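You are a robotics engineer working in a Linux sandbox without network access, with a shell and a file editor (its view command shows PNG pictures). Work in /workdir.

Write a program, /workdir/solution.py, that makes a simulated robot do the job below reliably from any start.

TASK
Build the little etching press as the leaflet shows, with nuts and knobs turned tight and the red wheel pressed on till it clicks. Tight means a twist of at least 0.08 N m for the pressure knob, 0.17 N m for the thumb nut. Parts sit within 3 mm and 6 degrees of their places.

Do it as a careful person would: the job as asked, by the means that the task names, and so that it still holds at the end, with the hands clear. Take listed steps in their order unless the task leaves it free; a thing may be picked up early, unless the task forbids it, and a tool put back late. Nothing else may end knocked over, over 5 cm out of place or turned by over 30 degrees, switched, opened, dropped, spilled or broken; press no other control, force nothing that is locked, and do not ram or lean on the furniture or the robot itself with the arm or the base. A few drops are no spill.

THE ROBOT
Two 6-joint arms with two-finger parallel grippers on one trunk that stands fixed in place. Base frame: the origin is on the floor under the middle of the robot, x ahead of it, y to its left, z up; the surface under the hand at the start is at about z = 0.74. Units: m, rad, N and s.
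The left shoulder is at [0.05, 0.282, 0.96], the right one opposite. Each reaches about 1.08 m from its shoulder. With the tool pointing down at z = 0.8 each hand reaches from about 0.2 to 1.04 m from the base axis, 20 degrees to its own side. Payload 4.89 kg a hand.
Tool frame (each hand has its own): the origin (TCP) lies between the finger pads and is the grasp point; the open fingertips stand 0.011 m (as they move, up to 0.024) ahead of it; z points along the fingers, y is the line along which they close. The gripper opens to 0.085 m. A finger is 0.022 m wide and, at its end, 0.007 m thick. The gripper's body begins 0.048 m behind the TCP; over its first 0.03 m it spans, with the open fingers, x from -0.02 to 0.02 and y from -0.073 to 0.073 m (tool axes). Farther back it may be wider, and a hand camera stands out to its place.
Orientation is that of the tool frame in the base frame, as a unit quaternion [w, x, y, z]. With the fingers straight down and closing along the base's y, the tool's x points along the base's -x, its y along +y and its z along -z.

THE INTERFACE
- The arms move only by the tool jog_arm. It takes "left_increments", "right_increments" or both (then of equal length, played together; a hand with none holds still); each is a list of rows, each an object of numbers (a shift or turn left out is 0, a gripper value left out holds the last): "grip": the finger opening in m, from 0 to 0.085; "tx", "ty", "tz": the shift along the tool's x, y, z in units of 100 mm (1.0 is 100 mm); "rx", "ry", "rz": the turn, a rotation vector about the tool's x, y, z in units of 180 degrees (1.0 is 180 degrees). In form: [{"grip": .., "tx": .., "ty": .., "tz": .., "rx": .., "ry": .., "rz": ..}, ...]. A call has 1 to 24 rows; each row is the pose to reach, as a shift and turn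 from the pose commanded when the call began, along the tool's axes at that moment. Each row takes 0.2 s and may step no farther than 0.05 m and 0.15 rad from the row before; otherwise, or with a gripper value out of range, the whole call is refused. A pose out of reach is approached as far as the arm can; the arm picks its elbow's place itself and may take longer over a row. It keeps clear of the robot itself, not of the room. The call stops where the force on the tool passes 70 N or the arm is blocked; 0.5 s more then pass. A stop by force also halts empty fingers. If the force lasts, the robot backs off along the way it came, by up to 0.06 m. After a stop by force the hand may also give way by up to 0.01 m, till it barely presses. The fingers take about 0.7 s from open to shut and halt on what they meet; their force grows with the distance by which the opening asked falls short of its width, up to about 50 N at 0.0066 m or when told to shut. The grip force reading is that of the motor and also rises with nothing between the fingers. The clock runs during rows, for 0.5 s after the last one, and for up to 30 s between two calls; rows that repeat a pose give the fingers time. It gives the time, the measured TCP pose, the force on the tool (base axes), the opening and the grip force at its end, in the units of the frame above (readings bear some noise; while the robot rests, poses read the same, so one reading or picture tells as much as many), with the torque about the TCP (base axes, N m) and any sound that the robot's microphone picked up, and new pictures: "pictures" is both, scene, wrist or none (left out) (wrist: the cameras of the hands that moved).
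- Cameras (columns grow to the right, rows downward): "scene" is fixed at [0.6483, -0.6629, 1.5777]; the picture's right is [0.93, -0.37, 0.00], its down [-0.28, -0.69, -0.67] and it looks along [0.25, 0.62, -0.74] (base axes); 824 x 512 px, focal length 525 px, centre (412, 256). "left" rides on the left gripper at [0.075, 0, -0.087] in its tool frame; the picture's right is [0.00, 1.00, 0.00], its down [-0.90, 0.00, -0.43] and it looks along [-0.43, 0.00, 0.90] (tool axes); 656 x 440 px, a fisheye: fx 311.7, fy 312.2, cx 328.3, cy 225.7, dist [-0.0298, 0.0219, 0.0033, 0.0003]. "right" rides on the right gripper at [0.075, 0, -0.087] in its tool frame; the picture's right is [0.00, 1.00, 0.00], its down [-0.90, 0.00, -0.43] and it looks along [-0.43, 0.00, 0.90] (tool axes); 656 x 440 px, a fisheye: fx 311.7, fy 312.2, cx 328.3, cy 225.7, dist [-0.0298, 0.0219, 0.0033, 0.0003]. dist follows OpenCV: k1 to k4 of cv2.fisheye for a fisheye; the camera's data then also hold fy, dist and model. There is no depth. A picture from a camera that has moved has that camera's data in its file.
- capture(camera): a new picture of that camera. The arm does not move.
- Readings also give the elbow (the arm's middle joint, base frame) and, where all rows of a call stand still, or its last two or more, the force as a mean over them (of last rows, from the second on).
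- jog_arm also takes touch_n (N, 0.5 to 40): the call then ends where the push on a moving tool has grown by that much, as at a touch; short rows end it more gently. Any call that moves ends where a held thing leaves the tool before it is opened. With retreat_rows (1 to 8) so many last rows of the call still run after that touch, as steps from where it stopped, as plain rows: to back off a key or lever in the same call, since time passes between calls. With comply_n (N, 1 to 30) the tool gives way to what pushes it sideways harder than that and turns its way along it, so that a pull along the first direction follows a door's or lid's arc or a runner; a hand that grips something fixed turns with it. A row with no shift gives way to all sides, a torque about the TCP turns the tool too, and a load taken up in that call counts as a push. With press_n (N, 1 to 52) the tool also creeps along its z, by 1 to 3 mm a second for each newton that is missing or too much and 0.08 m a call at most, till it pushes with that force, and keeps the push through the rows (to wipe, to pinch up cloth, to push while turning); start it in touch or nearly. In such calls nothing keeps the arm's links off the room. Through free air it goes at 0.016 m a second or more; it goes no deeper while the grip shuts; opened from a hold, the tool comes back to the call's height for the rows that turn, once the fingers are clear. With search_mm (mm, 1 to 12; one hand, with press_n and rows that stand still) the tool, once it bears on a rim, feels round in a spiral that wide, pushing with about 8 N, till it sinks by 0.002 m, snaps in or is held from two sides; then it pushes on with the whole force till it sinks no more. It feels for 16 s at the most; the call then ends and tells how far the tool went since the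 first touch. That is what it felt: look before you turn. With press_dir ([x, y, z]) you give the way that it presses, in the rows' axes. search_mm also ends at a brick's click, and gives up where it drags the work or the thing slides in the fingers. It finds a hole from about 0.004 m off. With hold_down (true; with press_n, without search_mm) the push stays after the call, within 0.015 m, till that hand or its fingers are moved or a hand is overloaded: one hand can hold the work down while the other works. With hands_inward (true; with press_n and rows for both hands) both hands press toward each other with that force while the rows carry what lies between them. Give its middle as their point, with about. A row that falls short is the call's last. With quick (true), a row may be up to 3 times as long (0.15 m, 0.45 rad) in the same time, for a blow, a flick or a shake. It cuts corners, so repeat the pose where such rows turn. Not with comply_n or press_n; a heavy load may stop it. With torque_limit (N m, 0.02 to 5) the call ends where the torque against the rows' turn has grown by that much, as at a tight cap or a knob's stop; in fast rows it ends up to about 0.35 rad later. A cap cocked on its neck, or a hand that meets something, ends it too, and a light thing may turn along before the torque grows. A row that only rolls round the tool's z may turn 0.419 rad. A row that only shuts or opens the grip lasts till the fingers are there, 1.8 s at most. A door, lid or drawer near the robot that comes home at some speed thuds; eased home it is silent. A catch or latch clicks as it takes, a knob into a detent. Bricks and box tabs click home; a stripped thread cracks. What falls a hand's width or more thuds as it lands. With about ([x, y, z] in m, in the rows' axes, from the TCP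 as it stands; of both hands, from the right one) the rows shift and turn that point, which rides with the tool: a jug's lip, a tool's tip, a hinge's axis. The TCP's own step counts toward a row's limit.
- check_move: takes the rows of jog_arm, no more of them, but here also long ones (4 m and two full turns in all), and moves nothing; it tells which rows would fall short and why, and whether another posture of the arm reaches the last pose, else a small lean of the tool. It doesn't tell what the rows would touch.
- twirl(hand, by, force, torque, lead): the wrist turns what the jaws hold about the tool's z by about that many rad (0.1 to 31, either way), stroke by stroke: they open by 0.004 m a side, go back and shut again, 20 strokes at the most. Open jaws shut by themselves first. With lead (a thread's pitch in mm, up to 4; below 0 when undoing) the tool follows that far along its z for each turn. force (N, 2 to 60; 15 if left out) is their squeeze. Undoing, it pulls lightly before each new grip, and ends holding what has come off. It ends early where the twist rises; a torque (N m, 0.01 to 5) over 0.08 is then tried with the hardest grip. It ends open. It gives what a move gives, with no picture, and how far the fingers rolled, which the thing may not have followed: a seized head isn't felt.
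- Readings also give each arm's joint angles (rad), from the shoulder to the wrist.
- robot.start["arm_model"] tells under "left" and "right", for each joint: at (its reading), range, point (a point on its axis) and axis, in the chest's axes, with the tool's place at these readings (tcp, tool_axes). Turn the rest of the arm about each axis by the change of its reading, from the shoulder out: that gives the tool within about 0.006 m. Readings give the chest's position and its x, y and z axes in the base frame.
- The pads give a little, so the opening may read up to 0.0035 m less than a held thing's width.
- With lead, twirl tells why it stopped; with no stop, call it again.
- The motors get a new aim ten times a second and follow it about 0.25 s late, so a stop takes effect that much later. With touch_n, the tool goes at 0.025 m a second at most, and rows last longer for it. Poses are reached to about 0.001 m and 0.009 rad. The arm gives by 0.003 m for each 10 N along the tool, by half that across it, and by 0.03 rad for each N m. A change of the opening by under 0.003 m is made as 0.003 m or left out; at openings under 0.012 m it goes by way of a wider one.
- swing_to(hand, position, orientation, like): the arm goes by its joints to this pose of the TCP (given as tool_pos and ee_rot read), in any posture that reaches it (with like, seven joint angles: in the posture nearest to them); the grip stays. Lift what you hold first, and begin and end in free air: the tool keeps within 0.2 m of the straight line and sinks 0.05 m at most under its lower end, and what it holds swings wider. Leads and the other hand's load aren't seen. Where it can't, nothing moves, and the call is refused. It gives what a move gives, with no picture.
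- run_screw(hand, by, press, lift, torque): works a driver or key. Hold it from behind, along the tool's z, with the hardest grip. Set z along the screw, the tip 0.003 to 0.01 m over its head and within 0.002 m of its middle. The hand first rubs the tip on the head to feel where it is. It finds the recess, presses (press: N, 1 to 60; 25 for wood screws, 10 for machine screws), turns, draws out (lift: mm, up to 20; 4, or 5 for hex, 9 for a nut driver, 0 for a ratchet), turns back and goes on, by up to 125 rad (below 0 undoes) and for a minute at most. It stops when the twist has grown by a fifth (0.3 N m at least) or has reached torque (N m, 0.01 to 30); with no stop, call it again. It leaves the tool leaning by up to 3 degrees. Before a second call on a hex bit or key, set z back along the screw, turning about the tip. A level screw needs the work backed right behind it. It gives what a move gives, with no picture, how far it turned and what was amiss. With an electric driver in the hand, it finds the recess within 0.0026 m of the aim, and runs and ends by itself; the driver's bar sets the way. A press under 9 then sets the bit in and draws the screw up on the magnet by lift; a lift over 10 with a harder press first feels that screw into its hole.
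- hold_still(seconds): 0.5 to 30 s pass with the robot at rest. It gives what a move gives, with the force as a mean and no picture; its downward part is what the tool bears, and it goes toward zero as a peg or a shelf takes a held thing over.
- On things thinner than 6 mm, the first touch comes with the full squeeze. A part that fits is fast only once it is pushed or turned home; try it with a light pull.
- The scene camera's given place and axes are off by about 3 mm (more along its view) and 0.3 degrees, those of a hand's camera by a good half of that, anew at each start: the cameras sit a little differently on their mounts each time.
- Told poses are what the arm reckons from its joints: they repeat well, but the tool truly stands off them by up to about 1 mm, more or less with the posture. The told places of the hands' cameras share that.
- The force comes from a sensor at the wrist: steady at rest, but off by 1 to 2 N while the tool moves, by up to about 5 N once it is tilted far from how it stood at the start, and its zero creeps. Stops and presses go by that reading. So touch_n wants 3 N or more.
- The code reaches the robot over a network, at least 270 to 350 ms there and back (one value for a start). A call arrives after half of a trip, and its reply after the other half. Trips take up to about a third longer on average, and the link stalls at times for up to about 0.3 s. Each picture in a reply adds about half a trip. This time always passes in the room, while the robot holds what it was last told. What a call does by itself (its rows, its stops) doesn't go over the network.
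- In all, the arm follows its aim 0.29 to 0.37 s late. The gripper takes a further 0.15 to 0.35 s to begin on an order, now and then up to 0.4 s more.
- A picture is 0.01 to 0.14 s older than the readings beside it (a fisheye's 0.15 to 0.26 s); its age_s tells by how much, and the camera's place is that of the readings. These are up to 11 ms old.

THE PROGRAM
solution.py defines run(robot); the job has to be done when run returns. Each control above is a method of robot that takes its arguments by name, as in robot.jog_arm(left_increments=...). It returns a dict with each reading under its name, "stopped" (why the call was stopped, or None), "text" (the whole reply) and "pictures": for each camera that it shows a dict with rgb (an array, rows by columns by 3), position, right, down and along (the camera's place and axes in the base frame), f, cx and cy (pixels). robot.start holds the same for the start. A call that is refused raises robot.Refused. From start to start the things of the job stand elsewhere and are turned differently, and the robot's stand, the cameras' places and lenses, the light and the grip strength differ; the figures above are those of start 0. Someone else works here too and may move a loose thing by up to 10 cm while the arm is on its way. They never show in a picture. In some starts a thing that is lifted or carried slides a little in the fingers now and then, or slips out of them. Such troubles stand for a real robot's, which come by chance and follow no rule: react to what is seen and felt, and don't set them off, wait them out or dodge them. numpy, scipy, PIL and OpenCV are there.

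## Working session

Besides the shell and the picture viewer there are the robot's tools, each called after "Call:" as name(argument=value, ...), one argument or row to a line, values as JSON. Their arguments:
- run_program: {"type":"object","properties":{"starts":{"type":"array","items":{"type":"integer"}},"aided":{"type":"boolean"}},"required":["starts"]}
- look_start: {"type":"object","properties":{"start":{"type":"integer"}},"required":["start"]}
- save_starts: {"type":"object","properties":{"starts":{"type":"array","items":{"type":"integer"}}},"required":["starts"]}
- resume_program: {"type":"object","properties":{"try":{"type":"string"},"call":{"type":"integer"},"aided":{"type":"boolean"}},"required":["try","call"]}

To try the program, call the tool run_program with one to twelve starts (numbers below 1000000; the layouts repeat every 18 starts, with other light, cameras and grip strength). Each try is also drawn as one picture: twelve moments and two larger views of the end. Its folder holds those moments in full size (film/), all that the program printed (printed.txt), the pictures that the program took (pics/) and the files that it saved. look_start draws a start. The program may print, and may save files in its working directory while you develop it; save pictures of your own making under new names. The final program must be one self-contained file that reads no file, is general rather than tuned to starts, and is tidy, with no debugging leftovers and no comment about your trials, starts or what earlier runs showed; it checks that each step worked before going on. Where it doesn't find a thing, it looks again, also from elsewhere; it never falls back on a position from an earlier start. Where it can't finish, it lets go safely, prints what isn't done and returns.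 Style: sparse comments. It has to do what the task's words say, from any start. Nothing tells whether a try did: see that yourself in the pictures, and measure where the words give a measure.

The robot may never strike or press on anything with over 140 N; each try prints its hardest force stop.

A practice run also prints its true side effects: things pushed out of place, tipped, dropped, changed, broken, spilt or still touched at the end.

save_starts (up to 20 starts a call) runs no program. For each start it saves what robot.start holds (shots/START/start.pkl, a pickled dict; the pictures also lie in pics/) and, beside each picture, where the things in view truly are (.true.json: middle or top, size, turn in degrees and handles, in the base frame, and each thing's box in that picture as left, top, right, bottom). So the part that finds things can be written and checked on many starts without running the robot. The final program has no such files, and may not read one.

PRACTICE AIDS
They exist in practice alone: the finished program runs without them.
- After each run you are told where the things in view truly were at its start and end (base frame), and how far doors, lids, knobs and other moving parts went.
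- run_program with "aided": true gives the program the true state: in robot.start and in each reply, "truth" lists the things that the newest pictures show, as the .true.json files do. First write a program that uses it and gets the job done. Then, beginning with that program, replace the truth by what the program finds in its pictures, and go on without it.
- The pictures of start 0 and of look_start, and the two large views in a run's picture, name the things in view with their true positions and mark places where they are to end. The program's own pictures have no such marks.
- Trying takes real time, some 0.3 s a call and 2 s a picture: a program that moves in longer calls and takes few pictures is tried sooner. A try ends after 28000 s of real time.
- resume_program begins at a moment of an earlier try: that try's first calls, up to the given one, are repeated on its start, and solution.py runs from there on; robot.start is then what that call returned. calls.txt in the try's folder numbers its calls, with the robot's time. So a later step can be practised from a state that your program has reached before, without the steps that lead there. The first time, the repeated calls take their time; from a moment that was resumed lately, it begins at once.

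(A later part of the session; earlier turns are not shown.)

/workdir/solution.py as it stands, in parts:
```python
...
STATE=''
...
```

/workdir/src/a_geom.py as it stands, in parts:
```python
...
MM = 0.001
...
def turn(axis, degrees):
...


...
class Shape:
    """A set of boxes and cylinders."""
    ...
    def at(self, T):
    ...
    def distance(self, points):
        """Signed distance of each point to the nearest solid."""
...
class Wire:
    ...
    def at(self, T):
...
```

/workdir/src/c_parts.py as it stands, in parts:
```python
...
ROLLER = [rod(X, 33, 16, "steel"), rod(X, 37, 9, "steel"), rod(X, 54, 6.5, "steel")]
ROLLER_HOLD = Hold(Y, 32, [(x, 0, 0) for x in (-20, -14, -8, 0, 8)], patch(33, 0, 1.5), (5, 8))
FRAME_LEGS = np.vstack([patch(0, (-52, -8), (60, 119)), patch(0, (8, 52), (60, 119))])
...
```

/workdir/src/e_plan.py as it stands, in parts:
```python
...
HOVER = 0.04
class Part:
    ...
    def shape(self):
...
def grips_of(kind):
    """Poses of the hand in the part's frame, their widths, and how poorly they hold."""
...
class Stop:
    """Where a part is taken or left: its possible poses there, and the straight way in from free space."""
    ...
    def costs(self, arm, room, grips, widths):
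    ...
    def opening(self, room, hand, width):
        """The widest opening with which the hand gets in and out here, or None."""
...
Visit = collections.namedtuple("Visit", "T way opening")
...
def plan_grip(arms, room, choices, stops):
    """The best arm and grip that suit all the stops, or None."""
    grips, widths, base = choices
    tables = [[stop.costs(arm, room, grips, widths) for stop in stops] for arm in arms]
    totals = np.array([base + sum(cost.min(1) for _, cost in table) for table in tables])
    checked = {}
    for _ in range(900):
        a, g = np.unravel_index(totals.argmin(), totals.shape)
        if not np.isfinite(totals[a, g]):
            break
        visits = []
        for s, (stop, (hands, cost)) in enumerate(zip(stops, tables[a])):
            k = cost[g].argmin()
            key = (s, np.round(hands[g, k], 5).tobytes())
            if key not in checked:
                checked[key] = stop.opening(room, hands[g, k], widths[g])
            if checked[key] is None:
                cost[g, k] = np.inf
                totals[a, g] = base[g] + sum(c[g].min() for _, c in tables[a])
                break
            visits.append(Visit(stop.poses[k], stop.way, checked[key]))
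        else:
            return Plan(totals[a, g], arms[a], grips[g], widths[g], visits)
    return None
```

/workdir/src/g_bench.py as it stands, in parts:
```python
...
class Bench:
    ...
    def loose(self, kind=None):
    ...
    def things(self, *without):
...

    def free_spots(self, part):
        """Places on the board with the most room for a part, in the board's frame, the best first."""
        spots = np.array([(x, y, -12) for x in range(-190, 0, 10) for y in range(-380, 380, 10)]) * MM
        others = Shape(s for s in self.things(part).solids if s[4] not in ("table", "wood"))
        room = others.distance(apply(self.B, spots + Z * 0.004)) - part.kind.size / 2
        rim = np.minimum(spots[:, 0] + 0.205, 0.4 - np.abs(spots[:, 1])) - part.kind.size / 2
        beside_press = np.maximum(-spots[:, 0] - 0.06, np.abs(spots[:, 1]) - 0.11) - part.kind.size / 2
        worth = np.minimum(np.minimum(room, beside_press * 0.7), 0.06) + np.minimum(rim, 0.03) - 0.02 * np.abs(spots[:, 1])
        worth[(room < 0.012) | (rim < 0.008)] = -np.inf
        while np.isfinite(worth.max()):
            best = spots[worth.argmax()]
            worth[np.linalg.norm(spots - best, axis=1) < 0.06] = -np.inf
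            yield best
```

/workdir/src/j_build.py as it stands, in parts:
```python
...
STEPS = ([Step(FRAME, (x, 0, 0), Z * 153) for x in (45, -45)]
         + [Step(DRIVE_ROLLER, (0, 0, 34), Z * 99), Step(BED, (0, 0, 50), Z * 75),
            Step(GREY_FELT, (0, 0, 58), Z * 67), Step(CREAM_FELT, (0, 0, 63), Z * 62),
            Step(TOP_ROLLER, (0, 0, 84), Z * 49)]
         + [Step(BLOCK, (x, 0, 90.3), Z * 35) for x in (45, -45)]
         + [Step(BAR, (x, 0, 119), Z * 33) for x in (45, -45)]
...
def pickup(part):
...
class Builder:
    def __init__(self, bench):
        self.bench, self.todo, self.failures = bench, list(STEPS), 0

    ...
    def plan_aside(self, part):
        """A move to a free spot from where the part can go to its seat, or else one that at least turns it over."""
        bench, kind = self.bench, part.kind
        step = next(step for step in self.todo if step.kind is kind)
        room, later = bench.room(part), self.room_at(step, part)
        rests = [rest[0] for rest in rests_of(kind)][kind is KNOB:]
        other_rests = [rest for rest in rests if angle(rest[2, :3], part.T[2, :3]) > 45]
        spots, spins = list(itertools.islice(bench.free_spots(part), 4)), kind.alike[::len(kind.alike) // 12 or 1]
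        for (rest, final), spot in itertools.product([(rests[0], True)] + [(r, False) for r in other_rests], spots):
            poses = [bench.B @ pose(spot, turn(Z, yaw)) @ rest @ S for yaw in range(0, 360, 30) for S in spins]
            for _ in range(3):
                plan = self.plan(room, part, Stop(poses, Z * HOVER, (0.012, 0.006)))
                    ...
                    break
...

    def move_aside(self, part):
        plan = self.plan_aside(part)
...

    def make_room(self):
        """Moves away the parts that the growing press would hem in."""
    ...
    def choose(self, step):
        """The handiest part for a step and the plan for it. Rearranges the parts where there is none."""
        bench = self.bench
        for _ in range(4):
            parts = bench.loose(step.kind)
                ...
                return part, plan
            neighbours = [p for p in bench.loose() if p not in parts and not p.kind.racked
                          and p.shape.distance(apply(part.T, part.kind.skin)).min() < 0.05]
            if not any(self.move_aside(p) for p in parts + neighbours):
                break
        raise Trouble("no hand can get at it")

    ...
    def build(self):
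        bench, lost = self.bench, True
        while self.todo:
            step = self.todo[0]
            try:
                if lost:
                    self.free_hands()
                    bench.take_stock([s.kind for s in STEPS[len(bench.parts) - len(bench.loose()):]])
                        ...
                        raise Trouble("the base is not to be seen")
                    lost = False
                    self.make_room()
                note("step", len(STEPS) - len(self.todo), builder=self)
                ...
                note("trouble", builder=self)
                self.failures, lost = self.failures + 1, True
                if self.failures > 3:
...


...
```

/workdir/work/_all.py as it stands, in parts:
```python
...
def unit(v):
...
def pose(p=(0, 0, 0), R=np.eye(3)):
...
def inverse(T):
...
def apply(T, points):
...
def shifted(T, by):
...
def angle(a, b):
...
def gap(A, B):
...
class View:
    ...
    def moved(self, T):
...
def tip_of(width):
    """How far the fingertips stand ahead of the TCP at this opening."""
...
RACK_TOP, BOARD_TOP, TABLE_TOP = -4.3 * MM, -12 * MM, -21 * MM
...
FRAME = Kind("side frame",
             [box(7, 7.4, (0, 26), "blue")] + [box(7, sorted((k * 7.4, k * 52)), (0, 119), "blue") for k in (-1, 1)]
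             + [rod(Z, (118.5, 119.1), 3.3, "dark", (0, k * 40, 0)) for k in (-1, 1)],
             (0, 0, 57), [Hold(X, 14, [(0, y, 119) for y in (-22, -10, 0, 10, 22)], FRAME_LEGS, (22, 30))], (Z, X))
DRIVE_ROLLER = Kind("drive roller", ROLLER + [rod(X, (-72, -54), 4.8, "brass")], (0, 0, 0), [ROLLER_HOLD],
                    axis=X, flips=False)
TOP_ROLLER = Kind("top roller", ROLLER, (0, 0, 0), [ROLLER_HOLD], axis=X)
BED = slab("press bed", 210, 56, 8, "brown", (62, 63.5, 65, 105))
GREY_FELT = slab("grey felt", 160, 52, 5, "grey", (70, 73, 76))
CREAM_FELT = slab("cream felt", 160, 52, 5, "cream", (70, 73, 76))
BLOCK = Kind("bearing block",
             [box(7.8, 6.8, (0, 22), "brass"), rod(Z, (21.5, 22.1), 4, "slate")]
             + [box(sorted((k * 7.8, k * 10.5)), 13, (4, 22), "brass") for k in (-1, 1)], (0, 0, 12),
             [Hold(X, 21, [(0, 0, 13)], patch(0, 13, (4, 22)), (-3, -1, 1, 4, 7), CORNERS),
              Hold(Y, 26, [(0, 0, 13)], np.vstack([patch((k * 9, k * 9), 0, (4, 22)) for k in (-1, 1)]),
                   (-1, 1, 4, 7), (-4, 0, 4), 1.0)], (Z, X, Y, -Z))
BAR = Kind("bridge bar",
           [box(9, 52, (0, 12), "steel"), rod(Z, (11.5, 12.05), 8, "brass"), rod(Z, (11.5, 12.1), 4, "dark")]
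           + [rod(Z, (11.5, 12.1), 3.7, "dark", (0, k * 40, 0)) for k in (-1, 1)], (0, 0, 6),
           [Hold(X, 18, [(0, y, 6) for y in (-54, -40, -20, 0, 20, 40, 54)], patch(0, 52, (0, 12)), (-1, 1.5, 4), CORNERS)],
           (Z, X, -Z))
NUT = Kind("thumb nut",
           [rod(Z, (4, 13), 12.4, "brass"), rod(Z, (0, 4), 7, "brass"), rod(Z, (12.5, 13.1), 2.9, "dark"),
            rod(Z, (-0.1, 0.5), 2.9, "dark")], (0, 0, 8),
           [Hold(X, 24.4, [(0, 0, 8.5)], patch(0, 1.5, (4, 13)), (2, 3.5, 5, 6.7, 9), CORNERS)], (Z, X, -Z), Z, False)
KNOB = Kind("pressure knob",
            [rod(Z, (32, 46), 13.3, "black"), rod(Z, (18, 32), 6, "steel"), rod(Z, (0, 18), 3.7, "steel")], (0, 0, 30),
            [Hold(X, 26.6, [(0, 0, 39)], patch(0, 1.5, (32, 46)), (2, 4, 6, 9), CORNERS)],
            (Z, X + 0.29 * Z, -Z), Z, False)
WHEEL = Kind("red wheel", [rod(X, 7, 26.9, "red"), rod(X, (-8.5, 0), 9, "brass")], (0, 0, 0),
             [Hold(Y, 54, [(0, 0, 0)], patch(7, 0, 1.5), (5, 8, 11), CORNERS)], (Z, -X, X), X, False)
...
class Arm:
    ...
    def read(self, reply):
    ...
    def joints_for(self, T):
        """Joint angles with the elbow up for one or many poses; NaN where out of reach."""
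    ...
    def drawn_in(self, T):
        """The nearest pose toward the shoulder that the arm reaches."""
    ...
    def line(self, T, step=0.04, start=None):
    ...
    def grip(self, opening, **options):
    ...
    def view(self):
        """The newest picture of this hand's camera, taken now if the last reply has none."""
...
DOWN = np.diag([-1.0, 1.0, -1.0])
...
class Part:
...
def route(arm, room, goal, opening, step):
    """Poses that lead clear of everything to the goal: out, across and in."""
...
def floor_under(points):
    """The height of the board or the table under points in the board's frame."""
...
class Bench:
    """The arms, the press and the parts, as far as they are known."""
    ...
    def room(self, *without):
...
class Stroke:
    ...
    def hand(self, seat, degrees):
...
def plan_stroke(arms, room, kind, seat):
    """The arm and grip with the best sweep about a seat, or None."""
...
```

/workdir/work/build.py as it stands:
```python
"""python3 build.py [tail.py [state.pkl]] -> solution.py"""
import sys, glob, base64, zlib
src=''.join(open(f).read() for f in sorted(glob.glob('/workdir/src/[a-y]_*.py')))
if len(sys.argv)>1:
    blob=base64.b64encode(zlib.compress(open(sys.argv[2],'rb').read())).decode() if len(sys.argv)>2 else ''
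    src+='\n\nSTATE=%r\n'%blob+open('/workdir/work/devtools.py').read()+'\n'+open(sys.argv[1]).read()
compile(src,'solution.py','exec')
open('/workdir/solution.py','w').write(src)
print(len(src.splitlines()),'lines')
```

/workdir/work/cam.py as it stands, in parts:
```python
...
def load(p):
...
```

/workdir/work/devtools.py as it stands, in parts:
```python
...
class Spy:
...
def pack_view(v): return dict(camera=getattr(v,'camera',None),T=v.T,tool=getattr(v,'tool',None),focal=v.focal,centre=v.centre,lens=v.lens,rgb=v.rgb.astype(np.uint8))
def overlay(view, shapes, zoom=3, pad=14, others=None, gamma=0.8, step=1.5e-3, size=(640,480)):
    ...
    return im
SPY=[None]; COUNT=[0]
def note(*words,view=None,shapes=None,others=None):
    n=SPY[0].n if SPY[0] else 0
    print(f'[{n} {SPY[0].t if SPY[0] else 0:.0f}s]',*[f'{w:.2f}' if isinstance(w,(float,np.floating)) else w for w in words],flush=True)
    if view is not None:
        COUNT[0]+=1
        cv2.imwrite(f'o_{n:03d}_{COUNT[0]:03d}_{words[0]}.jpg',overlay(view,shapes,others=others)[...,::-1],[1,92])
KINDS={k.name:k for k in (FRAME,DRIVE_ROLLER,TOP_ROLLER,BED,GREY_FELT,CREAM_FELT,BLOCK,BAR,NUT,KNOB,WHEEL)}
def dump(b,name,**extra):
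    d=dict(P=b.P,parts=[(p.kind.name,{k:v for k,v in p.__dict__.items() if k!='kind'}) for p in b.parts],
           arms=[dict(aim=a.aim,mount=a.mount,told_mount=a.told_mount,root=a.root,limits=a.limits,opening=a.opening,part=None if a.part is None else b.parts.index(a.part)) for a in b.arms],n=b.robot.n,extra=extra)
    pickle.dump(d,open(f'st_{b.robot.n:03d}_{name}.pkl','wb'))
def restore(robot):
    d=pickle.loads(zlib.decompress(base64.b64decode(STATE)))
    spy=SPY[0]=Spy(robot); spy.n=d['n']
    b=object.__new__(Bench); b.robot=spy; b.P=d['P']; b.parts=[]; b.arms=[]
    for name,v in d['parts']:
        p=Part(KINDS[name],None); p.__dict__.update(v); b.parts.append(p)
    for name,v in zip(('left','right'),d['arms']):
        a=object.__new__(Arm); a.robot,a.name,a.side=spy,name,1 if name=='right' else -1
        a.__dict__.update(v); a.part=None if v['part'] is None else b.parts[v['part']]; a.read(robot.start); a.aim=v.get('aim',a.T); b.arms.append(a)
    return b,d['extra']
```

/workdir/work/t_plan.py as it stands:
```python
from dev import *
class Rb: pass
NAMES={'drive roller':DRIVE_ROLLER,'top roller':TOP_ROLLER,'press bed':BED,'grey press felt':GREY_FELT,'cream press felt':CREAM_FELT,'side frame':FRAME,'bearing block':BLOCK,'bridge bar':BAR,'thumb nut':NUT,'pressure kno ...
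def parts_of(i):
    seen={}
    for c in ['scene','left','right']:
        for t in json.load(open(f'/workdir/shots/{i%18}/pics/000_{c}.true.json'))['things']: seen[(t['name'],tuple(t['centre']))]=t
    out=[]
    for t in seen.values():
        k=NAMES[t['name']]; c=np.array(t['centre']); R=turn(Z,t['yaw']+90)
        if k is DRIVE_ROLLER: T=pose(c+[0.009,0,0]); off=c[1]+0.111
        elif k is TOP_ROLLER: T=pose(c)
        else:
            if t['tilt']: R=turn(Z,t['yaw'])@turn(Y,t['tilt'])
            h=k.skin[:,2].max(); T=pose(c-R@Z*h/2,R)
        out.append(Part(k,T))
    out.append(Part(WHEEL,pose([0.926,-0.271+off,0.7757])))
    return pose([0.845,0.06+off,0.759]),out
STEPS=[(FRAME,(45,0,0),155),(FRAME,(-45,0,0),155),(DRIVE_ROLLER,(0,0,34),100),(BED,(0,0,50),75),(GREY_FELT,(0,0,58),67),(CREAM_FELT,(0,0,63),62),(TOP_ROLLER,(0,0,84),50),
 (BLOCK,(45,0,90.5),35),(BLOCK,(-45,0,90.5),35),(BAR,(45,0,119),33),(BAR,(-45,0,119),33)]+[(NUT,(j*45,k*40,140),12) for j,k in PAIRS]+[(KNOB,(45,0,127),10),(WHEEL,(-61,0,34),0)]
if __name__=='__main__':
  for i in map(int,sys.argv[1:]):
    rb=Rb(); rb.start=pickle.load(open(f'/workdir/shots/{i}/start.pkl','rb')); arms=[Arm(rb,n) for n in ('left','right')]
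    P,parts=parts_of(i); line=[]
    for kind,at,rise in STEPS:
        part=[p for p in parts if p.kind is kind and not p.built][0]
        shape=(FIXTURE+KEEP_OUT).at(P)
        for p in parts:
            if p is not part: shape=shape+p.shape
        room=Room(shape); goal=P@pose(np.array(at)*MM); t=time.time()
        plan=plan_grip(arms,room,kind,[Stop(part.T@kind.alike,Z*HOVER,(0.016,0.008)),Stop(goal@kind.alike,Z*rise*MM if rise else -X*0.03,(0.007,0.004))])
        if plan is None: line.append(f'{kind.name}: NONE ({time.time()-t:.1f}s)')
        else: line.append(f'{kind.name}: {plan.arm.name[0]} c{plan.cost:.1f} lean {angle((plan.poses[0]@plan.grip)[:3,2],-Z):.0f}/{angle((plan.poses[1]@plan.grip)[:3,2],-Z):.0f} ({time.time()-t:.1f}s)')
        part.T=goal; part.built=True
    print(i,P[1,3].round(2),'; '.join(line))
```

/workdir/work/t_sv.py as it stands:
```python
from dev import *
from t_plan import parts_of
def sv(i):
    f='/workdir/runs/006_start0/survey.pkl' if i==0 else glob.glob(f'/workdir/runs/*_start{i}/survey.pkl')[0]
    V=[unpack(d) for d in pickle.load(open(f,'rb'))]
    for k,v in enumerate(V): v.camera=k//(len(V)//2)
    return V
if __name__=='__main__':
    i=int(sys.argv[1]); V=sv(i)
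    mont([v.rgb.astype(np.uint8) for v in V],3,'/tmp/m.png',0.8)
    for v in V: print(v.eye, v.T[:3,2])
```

```bash
cd /workdir; python3 - <<'EOF'
def sub(f,a,b,n=1):
    s=open(f).read(); assert s.count(a)>=1,(f,a); open(f,'w').write(s.replace(a,b) if n==0 else s.replace(a,b,n))
f='src/j_build.py'
sub(f,'self.bench, self.todo, self.failures = bench, list(STEPS), 0','self.bench, self.todo, self.failures, self.in_doubt = bench, list(STEPS), 0, True')
sub(f,'        bench, lost = self.bench, True\n','        bench = self.bench\n')
sub(f,'                if lost:\n','                if self.in_doubt:\n')
sub(f,'                    lost = False\n','                    self.in_doubt = False\n')
sub(f,'self.failures, lost = self.failures + 1, True','self.failures, self.in_doubt = self.failures + 1, True')
s=open('work/devtools.py').read()
s=s[:s.index('SPY=[None]')]+'''SPY=[None]; COUNT=[0]
def note(*words,view=None,shapes=None,others=None,builder=None,survey=None):
    n=SPY[0].n if SPY[0] else 0
    t0=time.process_time()
    print(f'[{n} {SPY[0].t if SPY[0] else 0:.0f}s]',*[f'{w:.2f}' if isinstance(w,(float,np.floating)) else w for w in words],flush=True)
    if view is not None:
        COUNT[0]+=1
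        cv2.imwrite(f'o_{n:03d}_{COUNT[0]:03d}_{words[0]}.jpg',overlay(view,shapes,others=others)[...,::-1],[1,92])
        pickle.dump(dict(pack_view(view),rgb=cv2.imencode('.jpg',view.rgb.astype(np.uint8),[1,97])[1],hand=view.hand.solids,shapes=[s.solids for s in shapes],others=others and others.solids),open(f'v_{n:03d}_{COUNT[0]:03d}_{words[0]}.pkl','wb'))
    if builder is not None: dump(builder,'_'.join(map(str,words)))
    if survey is not None: pickle.dump([dict(pack_view(v),rgb=cv2.imencode('.jpg',v.rgb.astype(np.uint8),[1,97])[1]) for v in survey],open(f'survey_{n:03d}.pkl','wb'))
KINDS={k.name:k for k in (FRAME,DRIVE_ROLLER,TOP_ROLLER,BED,GREY_FELT,CREAM_FELT,BLOCK,BAR,NUT,KNOB,WHEEL)}
def dump(B,name):
    b=B.bench
    d=dict(P=b.P,B=b.B,surveys=b.surveys,todo=len(B.todo),failures=B.failures,in_doubt=B.in_doubt or name=='trouble',
           parts=[(p.kind.name,{k:(tuple(v) if k=='origin' and v else v) for k,v in p.__dict__.items() if k!='kind'}) for p in b.parts],
           arms=[dict(aim=a.aim,mount=a.mount,told_mount=a.told_mount,root=a.root,limits=a.limits,opening=a.opening,heard=a.heard,part=None if a.part is None else b.parts.index(a.part)) for a in b.arms],n=SPY[0].n)
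    pickle.dump(d,open(f'st_{SPY[0].n:03d}_{name}.pkl','wb'))
def restore(robot,d=None):
    d=d or pickle.loads(zlib.decompress(base64.b64decode(STATE)))
    spy=SPY[0]=Spy(robot); spy.n=d['n']
    b=object.__new__(Bench); b.P,b.B,b.surveys=d['P'],d['B'],d['surveys']; b.parts=[]; b.arms=[]
    for name,v in d['parts']:
        p=Part(KINDS[name],None); p.__dict__.update(v); b.parts.append(p)
        if p.origin: p.origin=Visit(*p.origin)
    for name,v in zip(('left','right'),d['arms']):
        a=object.__new__(Arm); a.robot,a.name,a.side=spy,name,1 if name=='right' else -1
        a.__dict__.update(v); a.part=None if v['part'] is None else b.parts[v['part']]; a.read(robot.start); b.arms.append(a)
    B=Builder(b); B.todo=STEPS[len(STEPS)-d['todo']:]; B.failures,B.in_doubt=d['failures'],d['in_doubt']
    return B
'''
open('work/devtools.py','w').write(s)
open('work/tail_full.py','w').write('''_run=run
def run(robot):
    SPY[0]=Spy(robot)
    if STATE:
        B=restore(robot); globals()['Builder']=lambda bench: B; globals()['Bench']=lambda robot: None
    _run(SPY[0])
    print('cpu',time.process_time(),'time',SPY[0].t)
''')
open('work/t_pl.py','w').write('''from dev import *
import _all
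ALL=[FRAME,DRIVE_ROLLER,TOP_ROLLER,BED,GREY_FELT,CREAM_FELT,BLOCK,BAR,NUT,KNOB,WHEEL]
KN={k.name:k for k in ALL}
class Rb: pass
def setup(i):
    rb=Rb(); rb.start=pickle.load(open(f'/workdir/shots/{i%18}/start.pkl','rb')); b=Bench(rb); b.P=b.B=pickle.load(open(f'/tmp/P{i}.pkl','rb'))
    b.parts=[Part(KN[n],T) for n,T in pickle.load(open(f'/tmp/F{i}.pkl','rb'))]; return b
LOG=[]
_all.note=lambda *w,**k: LOG.append(w)
def fake_pick(bench,part,plan):
    arm=plan.arm; part.T=plan.visits[0].T
    drive(bench,arm,shifted(part.T@plan.grip,plan.visits[0].way),plan.visits[0].opening)
    arm.part,part.grip,part.width,arm.width=part,plan.grip,plan.width,plan.width
def drive(bench,arm,goal,opening):
    other=bench.arms[bench.arms[0] is arm]; rest=pose((0.42,-0.56*other.side,1.02),DOWN)
    for a,g,o in ((other,rest,other.opening),(arm,goal,opening)):
        if gap(a.aim,g)[0]<0.001: continue
        try: LOG.append(('route',len(route(a,bench.room(a.part),g,o,0.04))))
        except Trouble: LOG.append(('NOROUTE',a.name,a.part and a.part.kind.name))
        a.aim=a.T=g; a.q=a.joints_for(g); a.opening=o
def fake_down(bench,arm,visit):
    part=arm.part
    drive(bench,arm,arm.drawn_in(shifted(visit.T@part.grip,visit.way+unit(visit.way)*0.012)),part.width)
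    arm.aim=arm.T=shifted(visit.T@part.grip,visit.way); arm.opening=visit.opening
    part.T=visit.T; arm.part=None
_all.pick=fake_pick; _all.set_down=fake_down
if __name__=='__main__':
  for i in map(int,sys.argv[1:]):
    b=setup(i); B=Builder(b); line=[]; t0=time.time()
    def flush(t):
        for w in LOG:
            if w[0]=='aside' or w[0]=='NOROUTE' or w[0]=='plan' and (w[2]>9 or time.time()-t>12): line.append(' '.join(f'{x:.1f}' if isinstance(x,float) else str(np.round(x) if isinstance(x,(list,np.ndarray)) else x) for x in w)+f' ({time.time()-t:.0f}s)')
        LOG.clear()
    B.make_room(); flush(t0)
    while B.todo:
        st=B.todo[0]; t=time.time()
        try:
            part,plan=B.choose(st); fake_pick(b,part,plan); fake_down(b,plan.arm,plan.visits[1])
        except Trouble as e:
            part=b.loose(st.kind)[0]; line.append(f'FAIL {st.kind.name} u{angle(part.T[:3,2],Z):.0f} {apply(inverse(b.P),part.middle)*1e3}: {e} ({time.time()-t:.0f}s)')
        part.T=b.P@st.home; part.built=True
        if st.pitch and os.environ.get('STROKE'):
            s=plan_stroke(b.arms,b.room(part),st.kind,part.T)
            line.append(f'stroke {st.home[:2,3]*1e3} '+('NONE' if s is None else f'{s.arm.name} lean {angle(s.grip[:3,2],-Z):.0f} {s.grip[:3,3]*1e3} sweep {s.first-s.last}'))
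        flush(t); B.todo=B.todo[1:]
    print(i,b.P[1,3].round(2),f'{time.time()-t0:.0f}s',*['\\n    '+l for l in line],flush=True)
''')
EOF
cp /tmp/P*.pkl /tmp/F*.pkl work/ 2>/dev/null; mkdir -p work/cache; mv work/[PF][0-9]*.pkl work/cache/; df -h /workdir | tail -1
cd work; export OMP_NUM_THREADS=1 OPENBLAS_NUM_THREADS=1; (STROKE=1 timeout 550 python3 t_pl.py 21 26 27 > /tmp/a 2>&1 &  sleep 3; STROKE=1 timeout 550 python3 t_pl.py 2 23 > /tmp/b 2>&1; wait); cat /tmp/a /tmp/b
```

```text
/dev/vda        252G  2.2G   79G   3% /
21 0.11 102s 
    FAIL drive roller u0 [  70.49 -170.71    3.98]: no hand can get at it (39s) 
    aside bridge bar 1.0 right [0. 0.] [ -60. -210.  -12.] 0.0 (39s) 
    aside bridge bar 0.9 right [0. 0.] [ -60. -210.  -12.] 0.0 (39s) 
    aside bridge bar 0.9 right [0. 0.] [ -60. -210.  -12.] 0.0 (39s) 
    aside bridge bar 0.9 right [0. 0.] [ -60. -210.  -12.] 0.0 (39s) 
    aside bearing block 5.0 left [45. 45.] [-160.   80.  -12.] 0.0 (5s) 
    stroke [45. 40.] left lean 0 [ 0.    0.   25.93] sweep 180 
    stroke [ 45. -40.] left lean 15 [ 0.   -0.84 28.53] sweep 150 
    stroke [-45.  40.] left lean 0 [ 0.    0.   27.63] sweep 180 
    stroke [-45. -40.] left lean 0 [ 0.    0.   27.63] sweep 180 
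    stroke [45.  0.] left lean 8 [ 0.    2.5  56.82] sweep 160 
    stroke [-45.   0.] left lean 0 [ 0.  0. 57.] sweep 180
26 0.11 68s 
    aside bearing block 1.0 right [0. 0.] [-170.   70.  -12.] 0.0 (6s) 
    FAIL drive roller u0 [  70.36 -170.84    4.05]: no hand can get at it (6s) 
    stroke [45. 40.] left lean 0 [ 0.    0.   25.93] sweep 180 
    stroke [ 45. -40.] left lean 15 [ 0.    0.84 28.53] sweep 150 
    stroke [-45.  40.] left lean 0 [ 0.    0.   27.63] sweep 180 
    stroke [-45. -40.] left lean 0 [ 0.    0.   27.63] sweep 180 
    stroke [45.  0.] left lean 8 [ 0.    2.5  56.82] sweep 160 
    stroke [-45.   0.] left lean 0 [ 0.  0. 57.] sweep 180
27 0.11 93s 
    FAIL drive roller u0 [  69.9  -170.27    4.15]: no hand can get at it (34s) 
    aside bridge bar 1.0 right [0. 0.] [ -70. -200.  -12.] 0.0 (34s) 
    aside bridge bar 0.9 right [0. 0.] [ -70. -200.  -12.] 0.0 (34s) 
    aside bridge bar 0.9 right [0. 0.] [ -70. -200.  -12.] 0.0 (34s) 
    aside bridge bar 0.9 right [0. 0.] [ -70. -200.  -12.] 0.0 (34s) 
    aside bearing block 5.0 left [45. 45.] [-160.   40.  -12.] 0.0 (7s) 
    stroke [45. 40.] left lean 0 [ 0.    0.   25.93] sweep 180 
    stroke [ 45. -40.] left lean 22 [ 0.    1.6  28.49] sweep 160 
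    stroke [-45.  40.] left lean 0 [ 0.    0.   27.63] sweep 180 
    stroke [-45. -40.] left lean 0 [ 0.    0.   25.93] sweep 180 
    stroke [45.  0.] left lean 8 [ 0.    2.5  56.82] sweep 160 
    stroke [-45.   0.] left lean 0 [ 0.  0. 57.] sweep 180
2 0.06 68s 
    stroke [45. 40.] left lean 8 [ 0.   -2.66 27.45] sweep 160 
    stroke [ 45. -40.] left lean 22 [ 0.    1.6  28.49] sweep 130 
    stroke [-45.  40.] left lean 0 [ 0.    0.   25.93] sweep 180 
    stroke [-45. -40.] left lean 0 [ 0.    0.   27.63] sweep 180 
    stroke [45.  0.] left lean 22 [ 0.   -0.05 55.15] sweep 150 
    stroke [-45.   0.] left lean 0 [ 0.  0. 57.] sweep 180
23 -0.04 66s 
    stroke [45. 40.] right lean 22 [ 0.    1.6  28.49] sweep 120 
    plan thumb nut 2.8 right [15 15] [ 0.  5. 28.] [40 31] (13s) 
    stroke [ 45. -40.] right lean 8 [ 0.    2.66 27.45] sweep 150 
    stroke [-45.  40.] left lean 0 [ 0.    0.   25.93] sweep 180 
    stroke [-45. -40.] right lean 0 [ 0.    0.   27.63] sweep 180 
    stroke [45.  0.] right lean 22 [ 0.    0.05 55.15] sweep 140 
    stroke [-45.   0.] right lean 0 [ 0.  0. 57.] sweep 180
```

```bash
cd /workdir/work; cat > t_rol.py <<'EOF'
from t_pl import *
i=int(sys.argv[1]); b=setup(i); B=Builder(b)
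for st in STEPS[:2]:
    p=b.loose(FRAME)[0]; p.T=b.P@st.home; p.built=True
for st,kind in ((STEPS[2],DRIVE_ROLLER),):
  part=b.loose(kind)[0]; room=b.room(part)
  grips,widths,base=grips_of(kind)
  for arm in b.arms:
    res={}
    for name,stop in (('pick',pickup(part)),('seat',st.stop(b.P))):
        hands,cost=stop.costs(arm,room,grips,widths)
        for g in range(len(grips)):
            ks=np.nonzero(np.isfinite(cost[g]))[0]
            if len(ks):
                ok=[k for k in ks if stop.opening(room,hands[g,k],widths[g])]
                G=grips[g]; lean=round(np.degrees(np.arctan2(G[0,2],-G[2,2])))
                if abs(lean)<=90:
                    key=(lean,'cam+' if G[0,0]>0 else 'cam-')
                    res.setdefault(key,{}).setdefault(name,set()).add((round((G[:3,3]+G[:3,2]*(tip_of(.032)-0.0065))[0]*1e3/2)*2,bool(ok)))
    for key in sorted(res): print(arm.name,key,{n:sorted({a for a,ok in v if ok}) for n,v in res[key].items()})
EOF
export OMP_NUM_THREADS=1; python3 t_rol.py 26
```

```text
left (-22, 'cam+') {'seat': []}
left (-22, 'cam-') {'seat': []}
left (-15, 'cam+') {'seat': []}
left (-15, 'cam-') {'seat': []}
left (-8, 'cam+') {'seat': [-20, -14, -8, 0]}
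left (-8, 'cam-') {'seat': [-20, -14, -8, 0]}
left (0, 'cam+') {'seat': [-14, -8, 0, 8]}
left (0, 'cam-') {'seat': [-14, -8, 0, 8]}
left (8, 'cam+') {'pick': [], 'seat': [0, 8]}
left (8, 'cam-') {'pick': [], 'seat': [0, 8]}
left (15, 'cam+') {'pick': [-20, -14], 'seat': []}
left (15, 'cam-') {'pick': [-20, -14], 'seat': [8]}
left (22, 'cam+') {'pick': [-20, -14, -8, 0, 8], 'seat': []}
left (22, 'cam-') {'pick': [-20, -14, -8, 0, 8], 'seat': []}
left (30, 'cam+') {'pick': [-20, -14, -8, 0, 8], 'seat': []}
left (30, 'cam-') {'pick': [-20, -14, -8, 0, 8], 'seat': []}
left (38, 'cam+') {'pick': [], 'seat': []}
left (38, 'cam-') {'pick': [], 'seat': []}
left (45, 'cam+') {'pick': [], 'seat': []}
left (45, 'cam-') {'pick': [], 'seat': []}
left (52, 'cam+') {'pick': [], 'seat': []}
left (52, 'cam-') {'pick': [], 'seat': []}
left (60, 'cam+') {'pick': [], 'seat': []}
left (60, 'cam-') {'pick': [], 'seat': []}
left (75, 'cam+') {'seat': []}
left (75, 'cam-') {'pick': [], 'seat': []}
right (-15, 'cam-') {'seat': []}
right (-8, 'cam+') {'seat': []}
right (-8, 'cam-') {'seat': []}
right (0, 'cam+') {'pick': [-20], 'seat': []}
right (0, 'cam-') {'pick': [-20], 'seat': []}
right (8, 'cam+') {'pick': [-20, -14, -8, 0, 8], 'seat': []}
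right (8, 'cam-') {'pick': [-20, -14, -8, 0, 8], 'seat': []}
right (15, 'cam+') {'pick': [-20, -14, -8, 0, 8], 'seat': []}
right (15, 'cam-') {'pick': [-20, -14, -8, 0, 8], 'seat': [8]}
right (22, 'cam+') {'pick': [-20, -14, -8, 0, 8], 'seat': []}
right (22, 'cam-') {'pick': [-20, -14, -8, 0, 8], 'seat': []}
right (30, 'cam+') {'pick': [-20, -14, -8, 0, 8], 'seat': []}
right (30, 'cam-') {'pick': [-20, -14, -8, 0, 8], 'seat': []}
right (38, 'cam+') {'pick': [], 'seat': []}
right (38, 'cam-') {'pick': [], 'seat': []}
right (45, 'cam+') {'pick': [], 'seat': []}
right (45, 'cam-') {'pick': [], 'seat': []}
right (52, 'cam+') {'pick': [], 'seat': []}
right (52, 'cam-') {'pick': [], 'seat': []}
right (60, 'cam+') {'seat': []}
right (60, 'cam-') {'pick': [], 'seat': []}
right (75, 'cam+') {'seat': []}
right (75, 'cam-') {'pick': [], 'seat': []}
```

```bash
cd /workdir; python3 - <<'EOF'
def sub(f,a,b,n=1):
    s=open(f).read(); assert s.count(a)>=1,(f,a); open(f,'w').write(s.replace(a,b) if n==0 else s.replace(a,b,n))
sub('src/c_parts.py','for x in (-20, -14, -8, 0, 8)]','for x in (-18, -12, -6, 0, 6, 12, 18)]')
sub('src/e_plan.py','for _ in range(900):','for _ in range(5000):')
f='src/j_build.py'
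sub(f,'''        bench = self.bench
        for _ in range(4):
            parts = bench.loose(step.kind)''','''        bench, moved = self.bench, []
        for _ in range(5):
            parts = bench.loose(step.kind)''')
sub(f,'''            neighbours = [p for p in bench.loose() if p not in parts and not p.kind.racked
                          and p.shape.distance(apply(part.T, part.kind.skin)).min() < 0.05]
            if not any(self.move_aside(p) for p in parts + neighbours):
                break
''','''            neighbours = [p for p in bench.loose() if p not in parts + moved and p.kind.size < 0.11
                          and p.shape.distance(apply(part.T, part.kind.skin)).min() < 0.05]
            moved.append(next((p for p in parts + neighbours if self.move_aside(p)), None))
            if moved[-1] is None:
                break
''')
EOF
cd work; export OMP_NUM_THREADS=1 OPENBLAS_NUM_THREADS=1; (timeout 570 python3 t_pl.py 21 22 25 26 27 28 30 31 32 34 35  > /tmp/a 2>&1 &  sleep 3; timeout 570 python3 t_pl.py 0 1 2 6 7 9 10 11 23 > /tmp/b 2>&1; wait); cat /tmp/a /tmp/b
```

```text
21 0.11 62s 
    FAIL drive roller u0 [  70.49 -170.71    3.98]: no hand can get at it (20s) 
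    aside bridge bar 1.0 right [0. 0.] [ -60. -210.  -12.] 0.0 (20s) 
    aside bearing block 5.0 left [45. 45.] [-160.   80.  -12.] 0.0 (5s)
22 0.06 31s
25 0.06 42s
26 0.11 62s 
    FAIL drive roller u0 [  70.36 -170.84    4.05]: no hand can get at it (9s) 
    aside bearing block 3.6 right [15. 15.] [-160.   70.  -12.] 0.0 (8s)
27 0.11 61s 
    FAIL drive roller u0 [  69.9  -170.27    4.15]: no hand can get at it (29s) 
    aside bridge bar 1.0 right [0. 0.] [ -70. -200.  -12.] 0.0 (29s) 
    aside top roller 1.2 right [15. 15.] [-120.  120.    4.] 0.0 (29s) 
    aside bearing block 5.0 left [45. 45.] [-160.   40.  -12.] 0.0 (5s)
28 0.01 36s
30 -0.04 56s
31 0.11 78s 
    FAIL drive roller u0 [  69.02 -172.15    4.09]: no hand can get at it (25s) 
    aside top roller 1.0 right [8. 8.] [-140.  120.    4.] 0.0 (25s)
32 0.11 87s 
    FAIL drive roller u0 [  70.05 -171.39    4.08]: no hand can get at it (38s) 
    aside bridge bar 0.9 right [0. 0.] [ -70. -200.  -12.] 0.0 (38s) 
    aside top roller 1.2 right [15. 15.] [-120.  120.    4.] 0.0 (38s)
34 -0.04 36s
0 0.06 41s
1 -0.04 39s
2 0.06 45s
6 0.11 57s 
    aside drive roller 1.2 right [15. 15.] [-130. -120.    4.] 0.1 (13s) 
    plan drive roller 1.0 left [0 0] [ 0.  0. 19.] [48 39] (13s)
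7 0.06 47s
9 0.11 83s 
    FAIL drive roller u0 [  70.32 -170.83    4.  ]: no hand can get at it (36s) 
    aside bridge bar 1.0 right [0. 0.] [ -70. -200.  -12.] 0.1 (36s) 
    aside top roller 1.2 right [15. 15.] [-120.  120.    4.] 0.1 (36s) 
    aside bearing block 5.0 left [45. 45.] [-160.   40.  -12.] 0.1 (7s)
Traceback (most recent call last):
  File "/workdir/work/t_pl.py", line 39, in <module>
    part,plan=B.choose(st); fake_pick(b,part,plan); fake_down(b,plan.arm,plan.visits[1])
              ~~~~~~~~^^^^
  File "/workdir/work/_all.py", line 1539, in choose
    raise Trouble("it is not to be seen")
_all.Trouble: it is not to be seen

During handling of the above exception, another exception occurred:

Traceback (most recent call last):
  File "/workdir/work/t_pl.py", line 41, in <module>
    part=b.loose(st.kind)[0]; line.append(f'FAIL {st.kind.name} u{angle(part.T[:3,2],Z):.0f} {apply(inverse(b.P),part.middle)*1e3}: {e} ({time.time()-t:.0f}s)')
         ~~~~~~~~~~~~~~~~^^^
IndexError: list index out of range
```

```bash
cd /workdir/work; export OMP_NUM_THREADS=1; sed -i 's/^from t_plan import parts_of/from t_plan import parts_of/' t_sv.py; (python3 t_f.py 10 > /tmp/b 2>&1 &) ; sleep 4; python3 t_rol.py 26 | grep -v "\[\], 'seat': \[\]"; sleep 40; cat /tmp/b; python3 -c "
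import pickle
print([n for n,T in pickle.load(open('/workdir/work/cache/F10.pkl','rb'))])"
```

```text
left (-22, 'cam+') {'seat': []}
left (-22, 'cam-') {'seat': []}
left (-15, 'cam+') {'seat': []}
left (-15, 'cam-') {'seat': []}
left (-8, 'cam+') {'seat': [-18, -12, -6, 0]}
left (-8, 'cam-') {'seat': [-18, -12, -6, 0]}
left (0, 'cam+') {'seat': [-12, -6, 0, 6, 12]}
left (0, 'cam-') {'seat': [-12, -6, 0, 6, 12]}
left (8, 'cam+') {'pick': [], 'seat': [0, 6, 12, 18]}
left (8, 'cam-') {'pick': [], 'seat': [0, 6, 12, 18]}
left (15, 'cam+') {'pick': [-18], 'seat': []}
left (15, 'cam-') {'pick': [-18], 'seat': [12, 18]}
left (22, 'cam+') {'pick': [-18, -12, -6, 0, 6, 12], 'seat': []}
left (22, 'cam-') {'pick': [-18, -12, -6, 0, 6, 12], 'seat': []}
left (30, 'cam+') {'pick': [-18, -12, -6, 0, 6, 12, 18], 'seat': []}
left (30, 'cam-') {'pick': [-18, -12, -6, 0, 6, 12, 18], 'seat': []}
left (75, 'cam+') {'seat': []}
right (-15, 'cam-') {'seat': []}
right (-8, 'cam+') {'seat': []}
right (-8, 'cam-') {'seat': []}
right (0, 'cam+') {'pick': [-18], 'seat': []}
right (0, 'cam-') {'pick': [-18], 'seat': []}
right (8, 'cam+') {'pick': [-18, -12, -6, 0, 6, 12, 18], 'seat': []}
right (8, 'cam-') {'pick': [-18, -12, -6, 0, 6, 12, 18], 'seat': []}
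right (15, 'cam+') {'pick': [-18, -12, -6, 0, 6, 12, 18], 'seat': []}
right (15, 'cam-') {'pick': [-18, -12, -6, 0, 6, 12, 18], 'seat': []}
right (22, 'cam+') {'pick': [-18, -12, -6, 0, 6, 12, 18], 'seat': []}
right (22, 'cam-') {'pick': [-18, -12, -6, 0, 6, 12, 18], 'seat': []}
right (30, 'cam+') {'pick': [-18, -12, -6, 0, 6, 12, 18], 'seat': []}
right (30, 'cam-') {'pick': [-18, -12, -6, 0, 6, 12, 18], 'seat': []}
right (60, 'cam+') {'seat': []}
right (75, 'cam+') {'seat': []}
10 [-0.67  0.18 -0.35] 17 53s pressure knob r0.3 e0.35 d? u74/74
['cream felt', 'press bed', 'side frame', 'side frame', 'grey felt', 'bridge bar', 'bridge bar', 'red wheel', 'thumb nut', 'thumb nut', 'thumb nut', 'thumb nut', 'bearing block', 'bearing block', 'pressure knob', 'drive roller', 'pressure knob']
```

```bash
cd /workdir; python3 - <<'EOF'
def sub(f,a,b,n=1):
    s=open(f).read(); assert s.count(a)>=1,(f,a); open(f,'w').write(s.replace(a,b) if n==0 else s.replace(a,b,n))
f='src/g_bench.py'
s=open(f).read()
s=s[:s.index('    def free_spots')]+'''    def free_places(self, part, rest):
        """For the spots on the board with the most room, the best first: the poses in which a part can lie there."""
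        spots = np.array([(x, y, -12) for x in range(-190, 0, 10) for y in range(-380, 380, 10)]) * MM
        others = Shape(s for s in self.things(part).solids if s[4] not in ("table", "wood")).at(inverse(self.B))
        beside_press = np.maximum(-spots[:, 0] - 0.06, np.abs(spots[:, 1]) - 0.11)
        room = np.minimum(others.distance(spots + Z * 0.004), beside_press * 0.7)
        rim = np.minimum(spots[:, 0] + 0.205, 0.4 - np.abs(spots[:, 1]))
        worth = np.minimum(room, 0.075) + np.minimum(rim, 0.045) - 0.02 * np.abs(spots[:, 1])
        skin, spins = part.kind.shape.skin(9 * MM), part.kind.alike[::len(part.kind.alike) // 12 or 1]
        for _ in range(4):
            best = spots[worth.argmax()]
            worth[np.linalg.norm(spots - best, axis=1) < 0.06] = -np.inf
            poses = [pose(best, turn(Z, yaw)) @ rest for yaw in range(0, 360, 30)]
            yield [self.B @ T @ S for T in poses if others.distance(apply(T, skin)).min() > 0.01
                   and floor_under(apply(T, skin)).min() == BOARD_TOP for S in spins]
'''
open(f,'w').write(s)
f='src/j_build.py'
s=open(f).read()
a=s.index('        spots, spins = list'); b=s.index('    def move_aside')
s=s[:a]+'''        for rest, final in [(rests[0], True)] + [(rest, False) for rest in other_rests]:
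            for poses in bench.free_places(part, rest):
                for _ in range(3):
                    plan = poses and self.plan(room, part, Stop(poses, Z * HOVER, (0.012, 0.006)))
                    if not plan:
                        break
                    there = Part(kind, plan.visits[1].T)
                    if not final or self.plan(later, there, step.stop(bench.P)):
                        return plan
                    poses = [T for T in poses if gap(T, there.T)[1] > 0.6]
        return None

'''+s[b:]
open(f,'w').write(s)
EOF
cd work; export OMP_NUM_THREADS=1 OPENBLAS_NUM_THREADS=1; (timeout 570 python3 t_pl.py 21 26 27 31  > /tmp/a 2>&1 &  sleep 3; timeout 570 python3 t_pl.py 32 35 11 23 > /tmp/b 2>&1; wait); cat /tmp/a /tmp/b
```

```text
21 0.11 52s 
    aside drive roller 2.0 right [22. 22.] [-150.  130.    4.] 0.0 (16s) 
    plan drive roller 1.3 left [0 0] [ 0.  0. 19.] [48 39] (16s) 
    aside bearing block 5.0 left [45. 45.] [-160.   80.  -12.] 0.0 (4s)
26 0.11 90s 
    aside drive roller 1.2 right [15. 15.] [-160.   60.    4.] 0.0 (15s) 
    plan drive roller 1.1 left [0 0] [ 0.  0. 19.] [48 39] (15s) 
    aside bearing block 3.6 right [15. 15.] [-160.   70.  -12.] 0.0 (13s) 
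    plan bearing block 1.1 left [0 0] [ 0.  0. 36.] [37 28] (13s)
27 0.11 66s 
    aside drive roller 1.2 right [15. 15.] [-160.  100.    4.] 0.0 (20s) 
    plan drive roller 1.0 left [0 0] [ 0.  0. 19.] [48 39] (20s) 
    aside bearing block 5.0 left [45. 45.] [-160.   30.  -12.] 0.0 (8s)
31 0.11 54s 
    aside drive roller 1.2 right [15. 15.] [-160.  110.    4.] 0.0 (15s) 
    plan drive roller 1.2 left [0 0] [ 0.  0. 19.] [48 39] (15s)
32 0.11 73s 
    aside drive roller 1.2 right [15. 15.] [-160.   90.    4.] 0.0 (19s) 
    plan drive roller 1.1 left [0 0] [ 0.  0. 19.] [48 39] (19s)
35 0.01 46s
11 -0.04 76s 
    aside bearing block 5.1 right [45. 45.] [-160.   20.  -12.] 0.1 (6s) 
    plan pressure knob 7.0 right [29 75] [  0. -20.  50.] [35 34] (14s)
23 -0.04 43s
```

```bash
cd /workdir
cd work; python3 build.py tail_full.py
```

```text
1731 lines
```

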